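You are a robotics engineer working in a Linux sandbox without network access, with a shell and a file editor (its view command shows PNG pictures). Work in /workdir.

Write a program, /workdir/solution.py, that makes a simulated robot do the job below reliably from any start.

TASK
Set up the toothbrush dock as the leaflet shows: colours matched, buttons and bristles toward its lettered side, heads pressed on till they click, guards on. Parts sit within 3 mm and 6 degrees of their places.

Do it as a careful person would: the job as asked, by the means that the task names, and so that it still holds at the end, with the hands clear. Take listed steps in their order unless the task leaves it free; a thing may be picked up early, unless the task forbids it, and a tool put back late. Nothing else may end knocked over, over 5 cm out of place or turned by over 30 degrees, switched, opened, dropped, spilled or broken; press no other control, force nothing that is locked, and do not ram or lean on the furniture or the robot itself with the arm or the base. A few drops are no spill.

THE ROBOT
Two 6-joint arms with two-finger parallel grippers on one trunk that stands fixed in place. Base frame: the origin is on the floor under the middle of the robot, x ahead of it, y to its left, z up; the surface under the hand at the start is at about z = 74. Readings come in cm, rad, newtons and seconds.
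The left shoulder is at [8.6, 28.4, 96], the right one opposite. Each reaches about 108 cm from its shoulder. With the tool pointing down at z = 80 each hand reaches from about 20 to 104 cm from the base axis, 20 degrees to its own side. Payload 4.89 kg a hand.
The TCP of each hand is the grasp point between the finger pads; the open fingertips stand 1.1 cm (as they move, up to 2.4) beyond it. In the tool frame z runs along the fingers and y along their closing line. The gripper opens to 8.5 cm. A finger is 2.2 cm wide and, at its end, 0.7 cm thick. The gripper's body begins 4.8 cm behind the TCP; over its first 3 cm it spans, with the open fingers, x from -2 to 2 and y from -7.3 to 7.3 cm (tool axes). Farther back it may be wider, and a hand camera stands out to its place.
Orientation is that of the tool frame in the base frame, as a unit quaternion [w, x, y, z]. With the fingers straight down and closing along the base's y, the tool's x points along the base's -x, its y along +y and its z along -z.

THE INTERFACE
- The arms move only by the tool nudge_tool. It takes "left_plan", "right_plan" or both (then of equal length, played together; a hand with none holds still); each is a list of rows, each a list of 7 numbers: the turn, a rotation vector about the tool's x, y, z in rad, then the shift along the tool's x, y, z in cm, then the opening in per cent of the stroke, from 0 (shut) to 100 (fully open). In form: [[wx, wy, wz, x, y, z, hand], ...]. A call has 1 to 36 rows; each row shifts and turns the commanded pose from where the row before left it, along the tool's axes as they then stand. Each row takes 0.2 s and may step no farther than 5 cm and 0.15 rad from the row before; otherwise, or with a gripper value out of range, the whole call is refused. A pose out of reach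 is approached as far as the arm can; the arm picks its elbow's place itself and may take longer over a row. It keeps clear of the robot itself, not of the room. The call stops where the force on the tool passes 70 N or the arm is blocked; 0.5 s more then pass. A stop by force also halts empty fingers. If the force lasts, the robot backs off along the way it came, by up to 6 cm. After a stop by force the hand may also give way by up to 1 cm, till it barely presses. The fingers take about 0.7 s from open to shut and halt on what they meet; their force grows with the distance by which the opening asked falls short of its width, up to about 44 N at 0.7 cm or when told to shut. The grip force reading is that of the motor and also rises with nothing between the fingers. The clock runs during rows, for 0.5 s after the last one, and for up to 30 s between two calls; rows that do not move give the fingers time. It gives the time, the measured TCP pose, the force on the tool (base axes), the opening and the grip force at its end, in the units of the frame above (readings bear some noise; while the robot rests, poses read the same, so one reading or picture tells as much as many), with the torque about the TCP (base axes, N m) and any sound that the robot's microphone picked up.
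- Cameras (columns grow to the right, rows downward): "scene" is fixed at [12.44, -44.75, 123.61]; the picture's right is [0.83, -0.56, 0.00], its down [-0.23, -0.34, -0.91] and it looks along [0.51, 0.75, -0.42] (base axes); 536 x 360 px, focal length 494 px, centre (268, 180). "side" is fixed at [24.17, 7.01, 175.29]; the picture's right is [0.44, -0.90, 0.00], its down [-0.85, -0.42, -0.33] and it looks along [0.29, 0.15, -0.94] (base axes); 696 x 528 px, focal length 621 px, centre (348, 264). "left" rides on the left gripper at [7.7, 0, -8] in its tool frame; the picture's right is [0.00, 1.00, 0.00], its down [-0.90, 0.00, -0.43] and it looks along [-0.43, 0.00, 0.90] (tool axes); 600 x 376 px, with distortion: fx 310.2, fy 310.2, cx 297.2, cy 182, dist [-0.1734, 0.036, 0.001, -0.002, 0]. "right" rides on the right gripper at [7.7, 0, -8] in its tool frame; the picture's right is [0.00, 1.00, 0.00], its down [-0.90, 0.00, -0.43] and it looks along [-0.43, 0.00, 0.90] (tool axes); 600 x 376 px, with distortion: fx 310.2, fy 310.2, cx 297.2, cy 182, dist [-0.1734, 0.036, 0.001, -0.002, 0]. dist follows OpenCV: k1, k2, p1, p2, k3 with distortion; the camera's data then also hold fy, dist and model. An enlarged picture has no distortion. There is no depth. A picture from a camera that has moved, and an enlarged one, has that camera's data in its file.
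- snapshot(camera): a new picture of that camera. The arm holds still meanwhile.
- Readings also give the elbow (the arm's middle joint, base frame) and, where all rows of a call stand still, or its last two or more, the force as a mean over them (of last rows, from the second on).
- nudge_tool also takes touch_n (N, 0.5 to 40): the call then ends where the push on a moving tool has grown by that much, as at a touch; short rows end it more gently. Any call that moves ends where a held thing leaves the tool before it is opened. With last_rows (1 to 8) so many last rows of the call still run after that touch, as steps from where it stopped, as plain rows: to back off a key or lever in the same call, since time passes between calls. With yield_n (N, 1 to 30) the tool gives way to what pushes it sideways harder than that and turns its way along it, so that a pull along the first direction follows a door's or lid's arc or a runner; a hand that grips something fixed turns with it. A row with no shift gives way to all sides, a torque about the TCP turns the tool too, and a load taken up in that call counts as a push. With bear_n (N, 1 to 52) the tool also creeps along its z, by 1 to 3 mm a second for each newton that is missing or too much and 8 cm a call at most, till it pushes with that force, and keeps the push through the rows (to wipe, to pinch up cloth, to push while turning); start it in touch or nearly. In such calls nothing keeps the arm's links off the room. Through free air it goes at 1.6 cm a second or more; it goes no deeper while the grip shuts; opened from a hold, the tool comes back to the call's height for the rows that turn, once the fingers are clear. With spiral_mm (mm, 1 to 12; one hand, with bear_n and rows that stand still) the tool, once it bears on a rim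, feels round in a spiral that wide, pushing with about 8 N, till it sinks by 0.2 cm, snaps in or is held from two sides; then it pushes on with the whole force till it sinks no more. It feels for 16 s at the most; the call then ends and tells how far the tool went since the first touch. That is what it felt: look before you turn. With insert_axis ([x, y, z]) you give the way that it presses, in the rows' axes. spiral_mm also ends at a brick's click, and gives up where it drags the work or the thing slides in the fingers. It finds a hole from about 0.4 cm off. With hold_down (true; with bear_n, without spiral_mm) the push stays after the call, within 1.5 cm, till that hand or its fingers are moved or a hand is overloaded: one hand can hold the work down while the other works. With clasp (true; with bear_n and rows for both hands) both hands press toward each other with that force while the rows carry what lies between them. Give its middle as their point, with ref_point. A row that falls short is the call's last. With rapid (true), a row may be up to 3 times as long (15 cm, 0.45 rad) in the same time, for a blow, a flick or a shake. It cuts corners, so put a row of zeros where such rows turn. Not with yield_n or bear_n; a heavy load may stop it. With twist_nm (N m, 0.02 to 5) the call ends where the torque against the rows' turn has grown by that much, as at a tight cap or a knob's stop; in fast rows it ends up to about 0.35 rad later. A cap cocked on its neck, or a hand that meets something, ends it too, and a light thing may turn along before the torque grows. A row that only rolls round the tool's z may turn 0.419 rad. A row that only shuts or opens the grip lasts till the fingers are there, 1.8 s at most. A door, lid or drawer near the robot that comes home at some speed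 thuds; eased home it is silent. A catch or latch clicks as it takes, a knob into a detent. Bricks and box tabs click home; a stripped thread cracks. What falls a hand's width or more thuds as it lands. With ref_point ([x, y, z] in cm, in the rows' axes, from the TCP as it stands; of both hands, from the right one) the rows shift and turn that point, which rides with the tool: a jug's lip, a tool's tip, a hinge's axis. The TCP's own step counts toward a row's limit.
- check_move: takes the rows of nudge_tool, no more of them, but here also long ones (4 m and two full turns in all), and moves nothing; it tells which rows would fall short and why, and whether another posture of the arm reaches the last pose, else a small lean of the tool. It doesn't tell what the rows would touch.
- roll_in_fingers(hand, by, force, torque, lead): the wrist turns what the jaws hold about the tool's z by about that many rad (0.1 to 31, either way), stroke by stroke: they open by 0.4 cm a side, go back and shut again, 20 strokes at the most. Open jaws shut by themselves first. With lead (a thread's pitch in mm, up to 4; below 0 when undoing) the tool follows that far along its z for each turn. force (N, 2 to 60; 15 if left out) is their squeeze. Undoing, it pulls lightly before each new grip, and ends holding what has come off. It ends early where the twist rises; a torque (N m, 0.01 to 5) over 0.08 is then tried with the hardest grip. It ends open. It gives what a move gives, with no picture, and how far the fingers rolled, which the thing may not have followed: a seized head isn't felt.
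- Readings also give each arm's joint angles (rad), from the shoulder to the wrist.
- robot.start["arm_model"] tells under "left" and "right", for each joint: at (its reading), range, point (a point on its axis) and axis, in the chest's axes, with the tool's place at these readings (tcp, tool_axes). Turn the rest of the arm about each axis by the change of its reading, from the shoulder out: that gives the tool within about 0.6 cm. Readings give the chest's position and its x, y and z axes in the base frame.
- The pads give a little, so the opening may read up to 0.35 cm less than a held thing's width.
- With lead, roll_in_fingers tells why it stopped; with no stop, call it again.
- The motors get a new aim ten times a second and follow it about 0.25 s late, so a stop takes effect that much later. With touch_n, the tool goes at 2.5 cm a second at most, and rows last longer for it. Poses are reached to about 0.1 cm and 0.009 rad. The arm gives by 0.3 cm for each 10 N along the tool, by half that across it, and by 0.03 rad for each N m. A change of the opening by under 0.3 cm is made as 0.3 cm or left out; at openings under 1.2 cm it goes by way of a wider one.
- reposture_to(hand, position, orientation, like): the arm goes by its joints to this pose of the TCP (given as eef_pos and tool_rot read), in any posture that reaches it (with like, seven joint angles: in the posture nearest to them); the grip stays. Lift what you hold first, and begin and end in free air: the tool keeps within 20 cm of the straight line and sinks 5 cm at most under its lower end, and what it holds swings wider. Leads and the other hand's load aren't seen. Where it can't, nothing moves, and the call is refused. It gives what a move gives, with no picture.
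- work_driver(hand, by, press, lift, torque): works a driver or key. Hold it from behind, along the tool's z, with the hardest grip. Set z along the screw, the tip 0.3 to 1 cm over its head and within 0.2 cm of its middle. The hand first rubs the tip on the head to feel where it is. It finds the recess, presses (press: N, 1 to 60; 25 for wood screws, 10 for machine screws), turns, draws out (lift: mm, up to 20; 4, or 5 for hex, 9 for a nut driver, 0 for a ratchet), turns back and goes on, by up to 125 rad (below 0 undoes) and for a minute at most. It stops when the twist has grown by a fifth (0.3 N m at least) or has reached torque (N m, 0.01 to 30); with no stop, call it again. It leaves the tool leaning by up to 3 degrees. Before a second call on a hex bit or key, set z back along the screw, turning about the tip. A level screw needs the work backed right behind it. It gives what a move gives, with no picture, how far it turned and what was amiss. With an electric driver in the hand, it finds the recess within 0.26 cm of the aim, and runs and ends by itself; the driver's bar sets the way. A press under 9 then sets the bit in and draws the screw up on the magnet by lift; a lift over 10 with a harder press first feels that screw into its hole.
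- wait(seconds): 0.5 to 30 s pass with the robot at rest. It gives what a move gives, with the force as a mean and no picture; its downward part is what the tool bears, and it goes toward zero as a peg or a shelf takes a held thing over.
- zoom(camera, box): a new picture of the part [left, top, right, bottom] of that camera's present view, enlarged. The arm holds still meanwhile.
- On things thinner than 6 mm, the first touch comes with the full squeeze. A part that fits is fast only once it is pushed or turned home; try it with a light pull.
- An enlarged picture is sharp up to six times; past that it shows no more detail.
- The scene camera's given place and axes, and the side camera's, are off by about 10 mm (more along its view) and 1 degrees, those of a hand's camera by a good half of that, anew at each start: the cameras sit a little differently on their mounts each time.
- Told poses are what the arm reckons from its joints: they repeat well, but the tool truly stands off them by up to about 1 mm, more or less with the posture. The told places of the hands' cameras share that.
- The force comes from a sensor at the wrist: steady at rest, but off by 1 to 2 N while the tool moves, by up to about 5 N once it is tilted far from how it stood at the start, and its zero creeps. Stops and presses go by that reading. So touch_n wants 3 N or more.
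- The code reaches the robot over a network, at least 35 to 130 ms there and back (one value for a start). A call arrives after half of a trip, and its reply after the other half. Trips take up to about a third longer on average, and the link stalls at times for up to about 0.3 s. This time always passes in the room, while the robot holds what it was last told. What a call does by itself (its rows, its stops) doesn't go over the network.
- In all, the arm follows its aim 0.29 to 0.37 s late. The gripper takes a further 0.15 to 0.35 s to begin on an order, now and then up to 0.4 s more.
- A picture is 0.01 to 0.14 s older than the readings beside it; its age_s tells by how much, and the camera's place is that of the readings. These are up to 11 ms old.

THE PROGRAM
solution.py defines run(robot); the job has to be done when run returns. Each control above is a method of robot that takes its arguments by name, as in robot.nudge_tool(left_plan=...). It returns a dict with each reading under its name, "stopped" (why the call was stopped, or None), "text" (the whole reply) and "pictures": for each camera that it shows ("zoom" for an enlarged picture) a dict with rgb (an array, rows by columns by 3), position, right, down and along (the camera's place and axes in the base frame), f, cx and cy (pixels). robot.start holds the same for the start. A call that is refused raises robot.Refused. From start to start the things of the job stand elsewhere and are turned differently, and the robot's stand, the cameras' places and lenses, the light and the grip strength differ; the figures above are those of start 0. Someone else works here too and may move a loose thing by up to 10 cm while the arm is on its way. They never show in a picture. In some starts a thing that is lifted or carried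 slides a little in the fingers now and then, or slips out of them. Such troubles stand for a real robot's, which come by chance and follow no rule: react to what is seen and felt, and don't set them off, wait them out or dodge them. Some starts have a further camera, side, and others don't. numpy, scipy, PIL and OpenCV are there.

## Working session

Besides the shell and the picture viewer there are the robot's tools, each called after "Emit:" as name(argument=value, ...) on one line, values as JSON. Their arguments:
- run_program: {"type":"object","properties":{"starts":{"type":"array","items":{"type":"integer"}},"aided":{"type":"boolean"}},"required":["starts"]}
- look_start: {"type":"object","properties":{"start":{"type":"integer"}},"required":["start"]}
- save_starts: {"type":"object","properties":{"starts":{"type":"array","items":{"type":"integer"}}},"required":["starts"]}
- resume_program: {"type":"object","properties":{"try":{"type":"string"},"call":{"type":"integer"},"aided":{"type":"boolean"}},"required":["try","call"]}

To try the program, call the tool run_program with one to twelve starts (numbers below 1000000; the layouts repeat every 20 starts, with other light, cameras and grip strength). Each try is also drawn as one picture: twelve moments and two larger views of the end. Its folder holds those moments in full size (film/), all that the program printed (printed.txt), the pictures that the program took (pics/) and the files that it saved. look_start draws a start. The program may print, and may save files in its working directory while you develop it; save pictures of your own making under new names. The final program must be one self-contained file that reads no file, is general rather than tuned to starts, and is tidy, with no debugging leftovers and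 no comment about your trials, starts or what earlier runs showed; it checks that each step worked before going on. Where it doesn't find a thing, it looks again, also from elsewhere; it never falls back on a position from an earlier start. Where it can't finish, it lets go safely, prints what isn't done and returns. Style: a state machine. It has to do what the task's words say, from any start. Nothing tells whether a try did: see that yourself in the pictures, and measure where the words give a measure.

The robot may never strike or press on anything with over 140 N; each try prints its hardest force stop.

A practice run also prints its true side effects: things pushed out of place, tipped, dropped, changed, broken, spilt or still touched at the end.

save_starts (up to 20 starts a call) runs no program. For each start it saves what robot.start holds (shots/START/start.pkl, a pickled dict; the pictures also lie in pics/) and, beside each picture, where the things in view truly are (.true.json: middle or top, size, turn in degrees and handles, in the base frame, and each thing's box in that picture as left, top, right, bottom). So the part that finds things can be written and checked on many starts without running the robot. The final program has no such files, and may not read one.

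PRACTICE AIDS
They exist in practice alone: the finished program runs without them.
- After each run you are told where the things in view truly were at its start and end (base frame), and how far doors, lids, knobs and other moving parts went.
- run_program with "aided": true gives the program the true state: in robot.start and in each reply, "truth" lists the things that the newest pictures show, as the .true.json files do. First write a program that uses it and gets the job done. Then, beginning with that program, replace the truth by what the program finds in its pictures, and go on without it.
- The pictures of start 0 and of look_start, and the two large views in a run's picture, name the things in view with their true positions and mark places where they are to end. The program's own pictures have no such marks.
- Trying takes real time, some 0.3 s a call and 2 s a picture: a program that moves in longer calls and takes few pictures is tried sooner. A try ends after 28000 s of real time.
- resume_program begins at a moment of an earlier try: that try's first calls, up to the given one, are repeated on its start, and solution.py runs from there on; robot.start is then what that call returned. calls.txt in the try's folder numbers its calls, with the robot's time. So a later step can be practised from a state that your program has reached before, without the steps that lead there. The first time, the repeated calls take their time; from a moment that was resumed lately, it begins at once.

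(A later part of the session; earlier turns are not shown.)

View /workdir/m1.png

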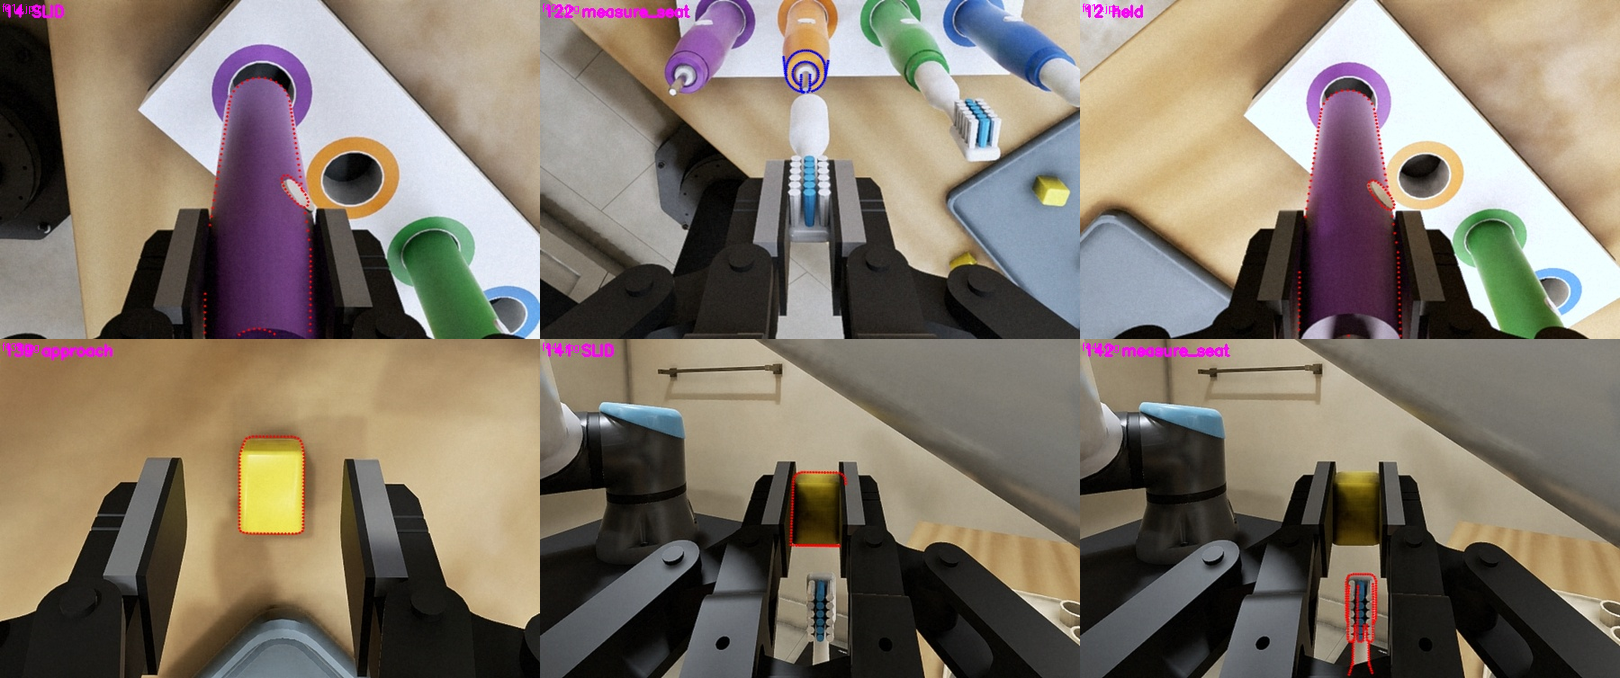

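View /workdir/m.png

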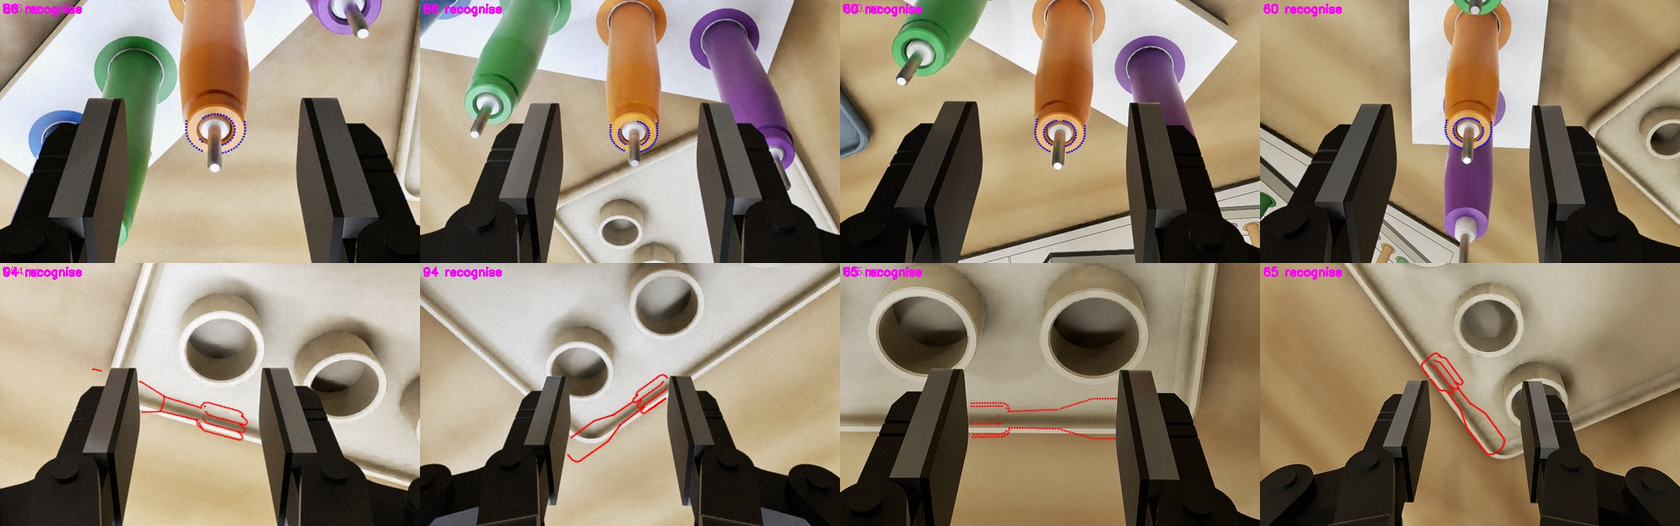

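```bash
cd /workdir; wc -l src/*; cat build.sh; cat src/a_geometry.py src/b_shapes.py
```

```text
   68 src/a_geometry.py
  123 src/b_shapes.py
  192 src/d_arm.py
  338 src/e_vision.py
  140 src/f_survey.py
   89 src/g_plan.py
  162 src/h_bench.py
  375 src/i_job.py
 1487 total
#!/bin/bash
# build.sh [extra dev files] -> solution.py
cd /workdir; cat src/[a-z]_*.py "$@" > solution.py; cp solution.py dev/sol.py; python3 -m py_compile solution.py
"""Sets up the toothbrush dock as its leaflet shows.

The left arm does the work and finds everything with its own hand camera. Lengths are in cm and
angles in degrees; a pose is a 4x4 matrix in the base frame. A part's own frame has its origin in
the middle of its underside, z up its axis and x toward its button or bristles.
"""
from collections import Counter, namedtuple
from dataclasses import dataclass
from functools import cached_property, lru_cache
from itertools import islice, product

import cv2
import numpy as np
from numpy.linalg import inv, norm
from scipy.optimize import least_squares
from scipy.spatial import ConvexHull
from scipy.spatial.transform import Rotation

# ------------------------------------------------------------------------------------ geometry

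UP = np.array([0.0, 0.0, 1.0])


def frame(position=(0, 0, 0), rotation=np.eye(3)):
    pose = np.eye(4)
    pose[:3, :3], pose[:3, 3] = rotation, position
    return pose


def shift(x=0.0, y=0.0, z=0.0):
    return frame((x, y, z))


def twist(step):
    """The pose for a shift (first three numbers) and a rotation vector in rad (last three)."""
    return frame(step[:3], cv2.Rodrigues(np.array(step[3:], float))[0])


def untwist(pose):
    return np.r_[pose[:3, 3], Rotation.from_matrix(pose[:3, :3]).as_rotvec()]


def turn(axis, degrees):
    step = np.zeros(6)
    step[3 + "xyz".index(axis)] = np.radians(degrees)
    return twist(step)


def placed(pose, points):
    return np.asarray(points, float) @ pose[:3, :3].T + pose[:3, 3]


def heading(pose):
    return np.degrees(np.arctan2(pose[1, 0], pose[0, 0]))


def wrapped(degrees):
    return (degrees + 180) % 360 - 180


def unit(vectors):
    return vectors / np.maximum(norm(vectors, axis=-1, keepdims=True), 1e-9)


def ramp(value, zero, one):
    return np.clip((value - zero) / (one - zero), 0, 1)


# -------------------------------------------------------------------------------------- shapes

COLOURS = ("blue", "green", "orange", "purple")  # left to right, seen from the lettered side
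STEPS = ("handle", "ring", "head", "guard")      # the leaflet's order
COLOURED = ("handle", "ring")
TABLE, TRAY = 74.0, 0.6
DOCK_HEIGHT, SOCKET_DEPTH, SOCKET_MARK = 3.6, 2.4, 2.145
# The dock's frame lies in the middle of its top, with x toward the lettered side.
SOCKETS = {colour: np.array([0.0, 6.0 * n - 9.0, 0.0]) for n, colour in enumerate(COLOURS)}
# Where each part belongs, from the floor of its socket.
SEATS = {"handle": shift(), "ring": shift(z=13.5), "head": shift(z=14.3),
         "guard": shift(x=0.38, z=19.8)}


class Piece:
    """A convex piece of a thing. A flat one is only a marking: it hides nothing."""

    def __init__(self, points, colour=None, flat=False):
        self.points, self.colour = np.asarray(points, float), colour
        self.planes = None if flat else np.unique(ConvexHull(points).equations.round(4), axis=0)


def lathe(*profile, count=32):
    """Points of a body of revolution from (radius, height) pairs."""
    angles = np.linspace(0, 2 * np.pi, count, endpoint=False)
    return np.array([(r * np.cos(a), r * np.sin(a), z) for r, z in profile for a in angles])


def block(x, y, z, rounding=0.0):
    """Points of a box from its extents along the three axes."""
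    if not rounding:
        return np.array(list(product(x, y, z)), float)
    core = block(*[(low + rounding, high - rounding) for low, high in (x, y, z)])
    ball = unit(np.array([d for d in product((-1.0, 0.0, 1.0), repeat=3) if any(d)]))
    points = (core[:, None] + rounding * ball).reshape(-1, 3)
    return points[ConvexHull(points).vertices]


def forward(points, y, z):
    """Lays a body of revolution along x, with its axis at y and z."""
    return placed(shift(0, y, z) @ turn("y", 90), points)


@lru_cache(None)
def shape(kind, colour=None):
    if kind == "dock":
        mark = lathe((SOCKET_MARK, 0), count=48)
        return [Piece(mark + SOCKETS[c], "pale " + c, flat=True) for c in COLOURS]
    if kind == "handle":
        return [Piece(lathe((1.3, 0), (1.31, 10.5), (1.05, 13.48)), colour),
                Piece(lathe((0.5, 13.48), (0.5, 14.17), (0.42, 14.27)), "white"),
                Piece(lathe((0.21, 14.22), (0.21, 16.11), (0.15, 16.26), count=16)),
                Piece(forward(lathe((0.51, 1.3), (0.51, 1.38)), 0, 8.78), "white")]
    if kind == "ring":
        return [Piece(lathe((0.92, 0), (0.97, 0.05), (0.97, 0.74), (0.92, 0.79)), colour),
                Piece(lathe((0.63, 0.79)), flat=True)]
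    if kind == "ringed handle":
        return shape("handle", colour) + [Piece(placed(SEATS["ring"], piece.points), piece.colour, piece.planes is None)
                                          for piece in shape("ring", colour)]
    if kind == "head":
        tuft = lathe((0.12, 0.15), (0.12, 1.13), count=12)
        tufts = [Piece(np.vstack([forward(tuft, y, z) for z in (5.64, 7.34)]), c)
                 for y, c in ((-0.37, "white"), (0, "blue"), (0.37, "white"))]
        return [Piece(lathe((0.735, 0), (0.735, 2.33), (0.37, 3.55)), "white"),
                Piece(lathe((0.37, 3.0), (0.29, 5.8), count=16), "white"),
                Piece(block((-0.37, 0.24), (-0.62, 0.62), (5.44, 7.57), 0.25), "white")] + tufts
    shell = block((-1.03, 1.03), (-0.88, 0.88), (-0.26, 2.35), 0.26)
    return [Piece(np.maximum(shell, (-9, -9, 0)), "yellow"),
            Piece(block((-0.83, 0.83), (-0.68, 0.68), (0, 0)), flat=True)]


def column(radius, low, high, x=0.0):
    """Balls (x, y, z, radius) that fill an upright cylinder."""
    heights = np.linspace(low, high, int((high - low) / max(radius, 0.5)) + 2)
    return [(x, 0, z, radius) for z in heights]


BALLS = {"handle": np.array(column(1.4, 1.0, 12.6) + column(0.55, 13.8, 15.9)),
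         "ring": np.array([(0, 0, 0.4, 1.05)]),
         "head": np.array(column(0.8, 0.6, 5.0) + column(0.9, 6.0, 7.1, 0.4)),
         "guard": np.array([(0, 0, 1.15, 1.45)]),
         "holder": np.array([(0, 0, 0.5, 2.1)]),
         "peg": np.array(column(0.3, 0.3, 2.0)),
         "dock": np.array([(x, y, -1.5, 2.0) for x in (-3, 0, 3) for y in range(-11, 12, 2)])}


def balls_of(kind, pose):
    return np.c_[placed(pose, BALLS[kind][:, :3]), BALLS[kind][:, 3]]


@dataclass(eq=False)
class Part:
    kind: str
    colour: str
    pose: np.ndarray

    @property
    def shape(self):
        return shape(self.kind, self.colour)

    @property
    def points(self):
        return placed(self.pose, np.vstack([piece.points for piece in self.shape]))

    @property
    def middle(self):
        return (self.points.min(0) + self.points.max(0)) / 2

    @property
    def floor(self):
        return self.points[:, 2].min()

    @property
    def upright(self):
        return self.pose[2, 2] > 0.97

    def at(self, pose):
        return Part(self.kind, self.colour, pose)

    def __str__(self):
        return f"{self.colour} {self.kind}" if self.colour else self.kind
```

```bash
cd /workdir; cat src/d_arm.py src/e_vision.py
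```

```text
# ----------------------------------------------------------------------------------------- arm

SHOULDER = np.array([6.0, 42.0, 96.0])
UPPER_ARM, FOREARM, WRIST_ASIDE, WRIST_BACK, HAND = 42.5, 39.2, 13.4, 10.0, 24.2
STROKE = 8.5
DOWN = np.diag([1.0, -1.0, -1.0, 1.0])  # fingers down, camera toward +x


class Trouble(Exception):
    """A step did not work out."""


def fingertip(gap):
    """How far the fingertips stand beyond the TCP."""
    return np.interp(gap, (0, 1.2, 2.6, 4.2, 6.4, 8.5), (2.37, 2.41, 2.37, 2.21, 1.78, 1.08))


def hand_boxes(gap):
    """Boxes (x, y and z extents in the tool frame) round the half of the hand at positive y."""
    side, tip = gap / 2, fingertip(gap)
    return np.array([[(-1.1, 1.1), (side, side + 0.75), (tip - 3.8, tip)],
                     [(-1.1, 1.1), (side, side + 1.4), (tip - 3.8, tip - 0.6)],
                     [(-1.5, 1.5), (side, side + 2.3), (tip - 4.5, tip - 3.0)],
                     [(-2.0, 2.0), (side, side + 3.3), (tip - 6.2, tip - 4.1)],
                     [(-2.0, 2.0), (0, side / 2 + 5.3), (-6.5, tip - 6.2)],
                     [(-2.0, 2.0), (0, 7.3), (-9.8, -5.6)],
                     [(-4.0, 4.0), (0, 4.4), (-HAND, -6.3)],
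                     [(3.0, 10.5), (0, 2.8), (-12.0, -6.0)]])


def wrist_axes(tcp, along):
    """The wrist's centre, the normal of the arm's plane and the axis of the wrist's middle joint."""
    wrist = tcp - HAND * along
    x, y = (wrist - SHOULDER)[:, :2].T
    swing = np.arctan2(y, x) + np.arcsin(np.minimum(WRIST_ASIDE / np.hypot(x, y), 1))
    left = np.c_[-np.sin(swing), np.cos(swing), 0 * swing]
    return wrist, left, unit(np.cross(along, left))


def posture(poses):
    """For tool poses: whether the arm reaches them, the wrist's roll and points along the links."""
    across, along, tcp = poses[:, :3, 0], poses[:, :3, 2], poses[:, :3, 3]
    wrist, left, out = wrist_axes(tcp, along)
    roll = np.arctan2((across * np.cross(out, along)).sum(1), -(across * out).sum(1))
    knuckle = wrist - WRIST_BACK * out
    forearm_end = knuckle + WRIST_ASIDE * left
    span, toward = norm(forearm_end - SHOULDER, axis=1), unit(forearm_end - SHOULDER)
    ahead = np.minimum((span ** 2 + UPPER_ARM ** 2 - FOREARM ** 2) / (2 * span), UPPER_ARM)[:, None]
    elbow = SHOULDER + ahead * toward + np.sqrt(UPPER_ARM ** 2 - ahead ** 2) * np.cross(toward, left)
    links = [a + s * (b - a) for a, b, count in ((forearm_end, elbow, 8), (knuckle, forearm_end, 3),
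                                                 (wrist, knuckle, 3))
             for s in np.arange(count) / count]
    reached = ((span < UPPER_ARM + FOREARM - 1.0) & (span > 22) & (abs(roll) < 2.9)
               & (abs((along * left).sum(1)) < 0.8)
               & ((forearm_end - SHOULDER) * np.cross(left, UP) > 0)[:, 0])
    return reached, roll, np.stack(links, 1)


def between(start, end, step=2.0, step_turn=0.1):
    """Poses along the straight way to the end; the wrist rolls the way that its range allows."""
    roll = posture(np.array([start, end]))[1]
    lean = np.arccos(np.clip(start[:3, 2] @ end[:3, 2], -1, 1))
    way = norm(end[:3, 3] - start[:3, 3])
    count = int(max(way / step, (abs(roll[1] - roll[0]) + 1.5 * lean + way / 40) / step_turn)) + 1
    share = np.arange(1, count + 1)[:, None] / count
    tcp = start[:3, 3] + share * (end[:3, 3] - start[:3, 3])
    along = unit(start[:3, 2] + share * (end[:3, 2] - start[:3, 2]))
    out, roll = wrist_axes(tcp, along)[2], roll[0] + share * (roll[1] - roll[0])
    across = np.sin(roll) * np.cross(out, along) - np.cos(roll) * out
    poses = np.tile(np.eye(4), (count, 1, 1))
    poses[:, :3] = np.stack([across, np.cross(along, across), along, tcp], 2)
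    return poses


def clearance(poses, gap, balls, floor, load=None):
    """How far hand, arm and load (balls in the tool frame) stay from the balls, for each pose.

    It is far below zero where a pose is out of reach or the hand meets the floor.
    """
    poses = np.asarray(poses).reshape(-1, 4, 4)
    reached, _, links = posture(poses)
    boxes = hand_boxes(gap)
    corners = np.array([block(x, (-y[1], y[1]), z) for x, y, z in boxes])
    lowest = np.einsum("nj,bcj->nbc", poses[:, 2, :3], corners).min(2) + poses[:, 2, 3:]
    spare = np.r_[0.08, 0.08, np.full(len(boxes) - 2, 1.55)]
    reached &= (lowest - spare > floor).all(1) & (links[..., 2].min(1) > floor + 8)
    room = np.full(len(poses), -9.0)
    for n in np.flatnonzero(reached):
        local = (balls[:, :3] - poses[n, :3, 3]) @ poses[n, :3, :3]
        folded = np.c_[local[:, 0], abs(local[:, 1]), local[:, 2]][:, None]
        outside = np.maximum(np.maximum(boxes[..., 0] - folded, folded - boxes[..., 1]), 0)
        gaps = [norm(outside, axis=2), norm(balls[:, None, :3] - links[n], axis=2) - 5.2]
        if load is not None:
            gaps.append(norm(local[:, None] - load[:, :3], axis=2) - load[:, 3])
        room[n] = (np.hstack(gaps).min(1) - balls[:, 3]).min()
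    return room


def raised(pose, height):
    """The pose lifted to a height, and drawn toward the shoulder if it is then out of reach."""
    pose = shift(z=max(height - pose[2, 3], 0)) @ pose
    inward = frame(np.r_[unit((SHOULDER - pose[:3, 3])[:2]), 0])
    for _ in range(15):
        if posture(pose[None])[0][0]:
            break
        pose = inward @ pose
    return pose


def tool_pose(reply, side="left"):
    w, x, y, z = reply[side + "_tool_rot"]
    return frame(reply[side + "_eef_pos"], Rotation.from_quat([x, y, z, w]).as_matrix())


class Arm:
    """Moves the left arm, and keeps track of the pose that it was last told to take."""

    def __init__(self, robot):
        self.robot, self.reply = robot, robot.start
        self.aim, self.opening, self.sounds = self.pose, 100.0, []

    @property
    def pose(self):
        return tool_pose(self.reply)

    @property
    def gap(self):
        return self.reply["left_finger_gap"]

    @property
    def push(self):
        """The upward force on the tool."""
        return self.reply["left_force"][2]

    def park_other(self):
        """Draws the right hand back from the table."""
        start = tool_pose(self.reply, "right")
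        way = start[:3, :3].T @ (np.array([24.0, -21.0, 118.0]) - start[:3, 3])
        count = int(norm(way) / 3) + 1
        self.reply = self.robot.nudge_tool(right_plan=[[0, 0, 0, *(way / count).tolist(), 100]] * count)

    def play(self, poses, **options):
        """Runs through the poses. Gives the reason if the robot stopped on the way."""
        rows = []
        for pose in poses:
            step = untwist(inv(self.aim) @ pose).tolist()
            rows.append(step[3:] + step[:3] + [self.opening])
            self.aim = pose
        for first in range(0, len(rows), 36):
            self.reply = self.robot.nudge_tool(left_plan=rows[first:first + 36], **options)
            self.sounds.append(self.reply.get("heard") or "")
            if self.reply["stopped"]:
                self.aim = self.pose
                return self.reply["stopped"]
        return None

    def move(self, *goals, step=3.0):
        """Goes straight from goal to goal, with a short rest at each."""
        poses = [self.aim]
        for goal in goals:
            poses += [*between(poses[-1], goal, step, 0.12), goal]
        stopped = self.play(poses[1:])
        if stopped:
            raise Trouble(stopped)
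        if norm(self.pose[:3, 3] - self.aim[:3, 3]) > 2:
            self.aim = self.pose
            raise Trouble("the arm fell short")

    def lower(self, depth, step=0.2, touch=4.0):
        """Goes straight down till it touches. Gives whether it did."""
        stopped = self.play(between(self.aim, shift(z=-depth) @ self.aim, step), touch_n=touch)
        if stopped and "left the tool" in stopped:
            raise Trouble(stopped)
        return bool(stopped)

    def press(self, force):
        """Pushes down, little by little, till something clicks or the force is reached; then eases off."""
        rest, self.sounds = self.push, []
        for _ in range(24):
            self.move(shift(z=-0.2) @ self.aim)
            clicked = any("snap" in sound or "click" in sound for sound in self.sounds)
            if self.push - rest > (18 if clicked else force):
                break
        self.move(shift(z=self.pose[2, 3] - self.aim[2, 3]) @ self.aim, step=0.3)
        return clicked

    def grip(self, gap):
        self.opening = float(np.clip(100 * gap / STROKE, 0, 100))
        self.play([self.aim])
        self.play([self.aim] * 2)


# -------------------------------------------------------------------------------------- vision

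# Hue from, to, and the saturation at which a colour begins to count and counts fully.
TINTS = {"blue": (190, 240, 0.3, 0.48), "green": (90, 170, 0.15, 0.35), "orange": (5, 32, 0.45, 0.65),
         "purple": (258, 320, 0.15, 0.35), "yellow": (48, 70, 0.3, 0.5), "wood": (22, 46, 0.22, 0.32),
         "pale blue": (190, 240, 0.08, 0.2), "pale green": (90, 170, 0.06, 0.15),
         "pale orange": (5, 42, 0.1, 0.25), "pale purple": (258, 320, 0.06, 0.15)}

# The play of a fit: how far a thing may shift (cm) and turn (rad) from where it is expected.
LEVEL = np.array([1, 1, 1, 1e-4, 1e-4, 0.3])
LOOSE = np.array([1, 1, 1, 0.2, 0.2, 0.2])
SLIDING = np.array([1, 1, 0.002, 1e-4, 1e-4, 0.3])
HELD_FAST = np.array([0.04, 0.03, 0.05, 0.004, 0.015, 0.006])
HELD_LOOSE = np.array([0.3, 0.5, 0.05, 0.004, 0.2, 0.15])

Outline = namedtuple("Outline", "points normals colours")


class Match(namedtuple("Match", "part evidence edges colour")):
    """A part as fitted to views, and how well their edges and colours bear it out."""

    @property
    def good(self):
        return self.edges > 0.42 and self.colour > 0.28


def sample(image, pixels):
    pixels = pixels.astype(np.float32)
    return cv2.remap(image, pixels[..., 0], pixels[..., 1], cv2.INTER_LINEAR,
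                     borderMode=cv2.BORDER_REPLICATE)


def camera_pose(picture):
    axes = np.column_stack([picture[key] for key in ("right", "down", "along")])
    return frame(picture["position"], Rotation.from_matrix(axes).as_matrix())


class Eye:
    """The left hand's camera, with what is known of its mount and its colour cast."""

    def __init__(self, robot, arm):
        self.robot, self.arm = robot, arm
        self.lens = robot.start["pictures"]["left"]
        self.mount = inv(arm.pose) @ camera_pose(self.lens)
        self.error, self.gains, self.pictures = np.eye(4), np.full(3, 1 / 255, np.float32), 1

    def picture(self, points=None, held=None):
        """A view enlarged round the points, or of all that the camera sees."""
        size = np.array(self.lens["rgb"].shape[1::-1])
        low, high = np.zeros(2), size
        if points is not None:
            local = placed(inv(self.arm.pose @ self.mount @ self.error), points)
            flat = np.clip(local[:, :2] / np.maximum(local[:, 2:], 1), -1.2, 1.2)
            square, (k1, k2) = (flat ** 2).sum(1, keepdims=True), self.lens["dist"][:2]
            pixels = flat * (1 + k1 * square + k2 * square ** 2) * self.lens["f"]
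            pixels += (self.lens["cx"], self.lens["cy"])
            half = size / 2 * np.clip((np.ptp(pixels, axis=0) / size).max(), 1 / 6, 1)
            middle = np.clip((pixels.min(0) + pixels.max(0)) / 2, half, size - half)
            low, high = middle - half, middle + half
        box = [int(round(value)) for value in (*low, *high)]
        view = View(self.robot.zoom(camera="left", box=box)["pictures"]["zoom"], self.arm.gap, held, self)
        self.pictures += 1
        self.mount = self.mount @ twist(untwist(inv(self.arm.pose @ self.mount) @ view.told) / self.pictures)
        return view

    def balance(self, views):
        """Takes the brightest pale things in the views as white."""
        pixels = np.vstack([cv2.medianBlur(view.raw, 5)[::3, ::3].reshape(-1, 3) for view in views])
        pixels = pixels[pixels.max(1) < 250]
        pale = pixels.min(1)
        self.gains = (1 / np.median(pixels[pale >= np.percentile(pale, 98)], 0)).astype(np.float32)

    def calibrate(self, dock, views):
        """Finds how the camera sits on its mount from views of the dock. Gives the dock and the misfit."""
        marks = np.array([piece.points.mean(0) for piece in dock.shape])
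        for reach in (1.8, 0.3):
            seen = [view.project(placed(locate([dock], [view], reach, (0,), LEVEL).part.pose, marks))
                    for view in views]
            error, pose = self.error, dock.pose

            def misfit(step):
                self.error = error @ twist(step[:6])
                dock.pose = pose @ twist([*step[6:9], 0, 0, step[9]])
                return np.ravel([(view.project(placed(dock.pose, marks)) - pixels) / view.scale(pose[:3, 3])
                                 for view, pixels in zip(views, seen)])

            left = misfit(least_squares(misfit, np.zeros(10), loss="soft_l1", f_scale=0.02).x)
        return np.sqrt((left ** 2).mean())


class View:
    """An undistorted picture with the place that it was taken from."""

    def __init__(self, picture, gap, held, eye):
        self.raw, self.f, self.centre = picture["rgb"], picture["f"], np.array([picture["cx"], picture["cy"]])
        self.told, self.gap, self.held, self.eye, self.layers = camera_pose(picture), gap, held, eye, {}

    @property
    def camera(self):
        return self.told @ self.eye.error

    @property
    def tool(self):
        return self.told @ inv(self.eye.mount)

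    @cached_property
    def rgb(self):
        return cv2.GaussianBlur(self.raw * self.eye.gains, (0, 0), 0.7 + self.f / 2500)

    @cached_property
    def hsv(self):
        return cv2.split(cv2.cvtColor(self.rgb, cv2.COLOR_RGB2HSV))

    def project(self, points):
        camera = self.camera
        local = (points - camera[:3, 3]) @ camera[:3, :3]
        return local[..., :2] / np.maximum(local[..., 2:], 0.5) * self.f + self.centre

    def slopes(self, points):
        """Pixels that the points move for each cm along x, y and z."""
        return (self.project(points[:, None] + 0.01 * np.eye(3)) - self.project(points)[:, None]) / 0.01

    def scale(self, points):
        """Pixels to the cm at the points."""
        camera = self.camera
        return self.f / np.maximum((points - camera[:3, 3]) @ camera[:3, 2], 1)

    def contains(self, pixels):
        return ((pixels > 3) & (pixels < np.array(self.raw.shape[1::-1]) - 4)).all(-1)

    def tint(self, colour):
        """How well each pixel fits a colour, from 0 to 1."""
        if colour not in self.layers:
            hue, saturation, value = self.hsv
            if colour == "white":
                layer = ramp(saturation, 0.35, 0.15) * ramp(value, 0.15, 0.3)
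            else:
                low, high, weak, strong = TINTS[colour]
                layer = (ramp(hue, low - 4, low) * ramp(hue, high + 4, high) * ramp(saturation, weak, strong)
                         * ramp(value, 0.05, 0.12))
            self.layers[colour] = layer.astype(np.float32)
        return self.layers[colour]

    def grain(self, blur):
        """The direction of the edges at a blur, as cosine and sine of twice their angle."""
        blur = round(max(blur, 0.8), 1)
        if blur not in self.layers:
            soft = cv2.GaussianBlur(self.rgb, (0, 0), blur * 0.7)
            dy, dx = np.gradient(soft * blur, axis=(0, 1))
            terms = np.dstack([(dx * dx - dy * dy).sum(2), (2 * dx * dy).sum(2), (dx * dx + dy * dy).sum(2)])
            terms = cv2.GaussianBlur(terms, (0, 0), blur * 0.7)
            self.layers[blur] = terms[..., :2] / (terms[..., 2:] + 0.025 ** 2)
        return self.layers[blur]

    def clutter(self, point):
        """How much each pixel lies on a sharp edge, for things as far off as the point."""
        blur = max(0.06 * self.scale(point), 0.7)
        fine, coarse = (cv2.GaussianBlur(self.rgb, (0, 0), size * blur) for size in (1, 2.5))
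        sharp = norm(fine - coarse, axis=2) / (norm(coarse, axis=2) + 0.2)
        return ramp(cv2.dilate(sharp, disc(2 * blur)), 0.015, 0.04)

    def hand(self):
        """The fingers and what they hold, as (pose, piece) pairs."""
        tool = self.tool
        pieces = [(tool @ turn("z", side), piece) for side in (0, 180) for piece in finger(round(self.gap, 1))]
        return pieces + ([(tool @ self.held.pose, piece) for piece in self.held.shape] if self.held else [])


@lru_cache(None)
def finger(gap):
    return [Piece(block(*box)) for box in hand_boxes(gap)[:4]]


def hidden(points, eye, pose, piece, margin):
    """Which of the points the piece, grown by the margin, hides from the eye."""
    normals = piece.planes[:, :3] @ pose[:3, :3].T
    height = (points - pose[:3, 3]) @ normals.T + piece.planes[:, 3] - margin
    climb = (eye - points) @ normals.T
    crossing = -height / np.where(abs(climb) < 1e-9, 1e-9, climb)
    enters = np.where(climb <= -1e-9, crossing, 0).max(1)
    return np.maximum(enters, 0) < np.where(climb > -1e-9, crossing, 1).min(1)


def outline(part, view, spacing, others=(), above=-np.inf):
    """Points along the edges of a part that show in the view, with their outward normals there."""
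    points, normals, colours = [], [], []
    for piece in part.shape:
        corners = placed(part.pose, piece.points)
        pixels = view.project(corners)
        first = cv2.convexHull(pixels.astype(np.float32), returnPoints=False)[:, 0]
        second = np.roll(first, -1)
        sides = pixels[second] - pixels[first]
        ends = np.r_[0, np.cumsum(norm(sides, axis=1))]
        count = int(np.clip(ends[-1] / view.scale(corners.mean(0)) / spacing, 8, 12 / spacing))
        at = np.interp((np.arange(count) + 0.5) / count * ends[-1], ends, np.arange(len(ends)))
        side, share = at.astype(int), (at % 1)[:, None]
        points.append(corners[first[side]] * (1 - share) + corners[second[side]] * share)
        normals.append(unit(sides[side][:, ::-1] * (1, -1)))
        colours += [piece.colour or ""] * count
    points, normals, eye = np.vstack(points), np.vstack(normals), view.camera[:3, 3]
    shown = view.contains(view.project(points)) & (points[:, 2] > above)
    solids = [(part.pose, piece, -0.015) for piece in part.shape]
    solids += [(pose, piece, 0.06) for pose, piece in view.hand()]
    solids += [(other.pose, piece, 0.06) for other in others for piece in other.shape]
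    for pose, piece, margin in solids:
        if piece.planes is not None and shown.any():
            shown[shown] = ~hidden(points[shown], eye, pose, piece, margin)
    return Outline(points[shown], normals[shown], np.array(colours)[shown])


def agreement(view, line, blur, shifts=np.zeros((1, 3))):
    """How well the view bears out an outline, for each of the shifts: evidence, edges and colour."""
    if len(line.points) < 8:
        return np.zeros((3, len(shifts)))
    scale = np.median(view.scale(line.points))
    pixels = view.project(line.points)[:, None] + shifts @ view.slopes(line.points)
    x, y = line.normals.T
    edges = (sample(view.grain(blur * scale), pixels) * np.c_[x * x - y * y, 2 * x * y][:, None]).sum(2)
    inside = pixels - line.normals[:, None] * max(0.1 * scale, 2)
    colours = np.vstack([sample(view.tint(colour), inside[line.colours == colour])
                         for colour in set(line.colours.tolist()) - {""}] or [0 * edges])
    return np.array([(edges - 0.3).sum(0) + 0.5 * (colours - 0.5).sum(0), edges.mean(0), colours.mean(0)])


def edge_offsets(view, line, reach):
    """Pixels from each point of an outline to the edge near it, and how clear that edge is."""
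    steps = np.arange(-np.ceil(reach) - 1, np.ceil(reach) + 1.1, 0.5)
    profile = sample(view.rgb, view.project(line.points)[:, None] + steps[:, None] * line.normals[:, None])
    strength = norm(profile[:, 2:] - profile[:, :-2], axis=2)
    steps, middle = steps[2:-2], strength[:, 1:-1]
    peaks = (middle >= strength[:, :-2]) & (middle > strength[:, 2:])
    best = (middle * peaks * np.exp(-(steps / reach) ** 2)).argmax(1)
    rows = np.arange(len(best))
    before, top, after = (strength[rows, best + n] for n in range(3))
    nudge = 0.25 * (after - before) / np.maximum(2 * top - before - after, 1e-6)
    return steps[best] + np.clip(nudge, -0.25, 0.25), peaks[rows, best] * ramp(top, 0.008, 0.03)


def refine(part, views, play, basis=None, **sight):
    """Draws a part onto the edges in the views.

    The play is along the axes of the basis, which by default stands level in the middle of the part.
    """
    basis = frame(part.middle) if basis is None else basis
    start, total = part.pose, np.zeros(6)
    for reach in (0.2, 0.15, 0.1, 0.07, 0.05, 0.04):
        rows, offsets, weights = [np.zeros((0, 6))], [], []
        for view in views:
            line = outline(part, view, 0.1, **sight)
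            if len(line.points):
                scale = view.scale(line.points)
                offset, weight = edge_offsets(view, line, max(reach * np.median(scale), 2))
                slope = (view.slopes(line.points) * line.normals[:, None]).sum(2) / scale[:, None]
                moment = np.cross(line.points - basis[:3, 3], slope)
                rows.append(np.c_[slope @ basis[:3, :3], moment @ basis[:3, :3]])
                offsets += list(offset / scale)
                weights += list(weight)
        rows, offsets, step = np.vstack(rows), np.array(offsets), np.zeros(6)
        for _ in range(4):
            weight = np.array(weights) / (1 + ((offsets - rows @ step) / (reach / 3)) ** 2) ** 2
            weighed = rows.T * weight * 30 / max(len(rows), 30) / 0.015 ** 2
            stiffness = 1 / np.square(play)
            step = np.linalg.solve(weighed @ rows + np.diag(stiffness), weighed @ offsets - stiffness * total)
        total += step
        part = part.at(basis @ twist(total) @ inv(basis) @ start)
    scores = np.array([agreement(view, outline(part, view, 0.1, **sight), 0.03)[:, 0] for view in views])
    return Match(part, scores[:, 0].sum(), *(scores.mean(0) + scores.min(0))[1:] / 2)


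def locate(guesses, views, reach, heights, play, basis=None, **sight):
    """The best match for any of the guesses, moved by up to the reach and to any of the heights."""
    step = max(reach / 10, 0.08)
    across = np.arange(-round(reach / step), round(reach / step) + 1) * step
    shifts = np.array(list(product(across, across, heights))) @ (np.eye(3) if basis is None else basis[:3, :3].T)
    found = []
    for guess in guesses:
        score = sum(agreement(view, outline(guess, view, 0.2, **sight), 0.7 * step, shifts)[0] for view in views)
        found.append((score.max(), guess.at(frame(shifts[score.argmax()]) @ guess.pose)))
    found.sort(key=lambda entry: -entry[0])
    return max((refine(part, views, play, basis, **sight) for _, part in found[:4]), key=evidence)


def evidence(match):
    return match.evidence


def rest_poses(guess):
    """The ways in which a part may rest about the guess, as groups of (guesses, play)."""
    def resting(attitude, turns):
        parts = [guess.at(turn("z", angle) @ attitude) for angle in turns]
        return [part.at(frame([*(guess.middle - part.middle)[:2], guess.floor - part.floor]) @ part.pose)
                for part in parts]

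    if guess.kind == "ring":
        return [(resting(np.eye(4), [0]), LEVEL * (1, 1, 1, 300, 300, 1e-3))]
    if guess.kind == "guard":
        return [(resting(attitude, range(0, span, 15)), LEVEL) for attitude, span in
                ((np.eye(4), 180), (turn("x", 180), 180), (turn("x", 90), 360), (turn("y", 90), 360))]
    if guess.upright:
        return [([guess.at(guess.pose @ turn("z", angle)) for angle in range(0, 360, 15)], LEVEL)]
    return [([part for roll in range(0, 360, 30) for part in
              resting(frame(rotation=guess.pose[:3, :3]) @ turn("z", roll), (end - 6, end, end + 6))], LOOSE)
            for end in (0, 180)]


def recognise(guess, views, reach, heights, others):
    """The best match for a part that rests about the guess, in whatever way."""
    above = guess.floor + 2.5 if guess.kind == "handle" and guess.upright else -np.inf
    matches = [locate(group, views, reach, heights, play, others=others, above=above)
               for group, play in rest_poses(guess)]
    return max(matches, key=lambda match: match.evidence - 17 * len(views) * (match.part.pose[2, 2] < -0.7))


def squared(held):
    """A part in the tool frame as the closing fingers leave it: midway between them and flat to the pads."""
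    place = placed(held.pose, HOLDS[held.kind].height * UP)
    if held.kind in COLOURED:
        closing = unit(held.pose[1, :3] * (1, 1, 0))
    else:
        closing = np.eye(3)[abs(held.pose[1, :3]).argmax()] * np.sign(max(held.pose[1, :3], key=abs))
    swing = twist([0, 0, 0, *np.cross(held.pose[:3, :3] @ closing, (0, 1, 0))])
    held = held.at(frame(place) @ swing @ frame(-place) @ held.pose)
    return held.at(shift(y=-held.middle[1]) @ held.pose)


def in_fingers(held, view):
    """The best match for a part that was held thus in the tool frame, and whether it has slid since."""
    part = held.at(view.tool @ held.pose)
    axis, closing = part.pose[:3, 2], view.tool[:3, 1]
    across = unit(np.cross(axis, closing))
    basis = frame(placed(part.pose, HOLDS[part.kind].height * UP), np.c_[across, axis, np.cross(across, axis)])
    may_roll = part.kind == "handle" or part.kind == "head" and abs(held.pose[1, 1]) < 0.99
    spin, spins = ((1,) * 6, range(-60, 61, 15)) if may_roll else ((1, 1, 1, 1, 1e-3, 1), (0,))
    fast = refine(part, [view], HELD_FAST * spin, basis)
    guesses = [part.at(basis @ turn("z", pitch) @ turn("y", angle) @ inv(basis) @ part.pose)
               for pitch in range(-24, 25, 4) for angle in spins]
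    slid = locate(guesses, [view], 1.2, (0,), HELD_LOOSE * spin, basis)
    return (slid, True) if slid.edges > fast.edges + 0.08 and slid.evidence > fast.evidence + 8 else (fast, False)
```

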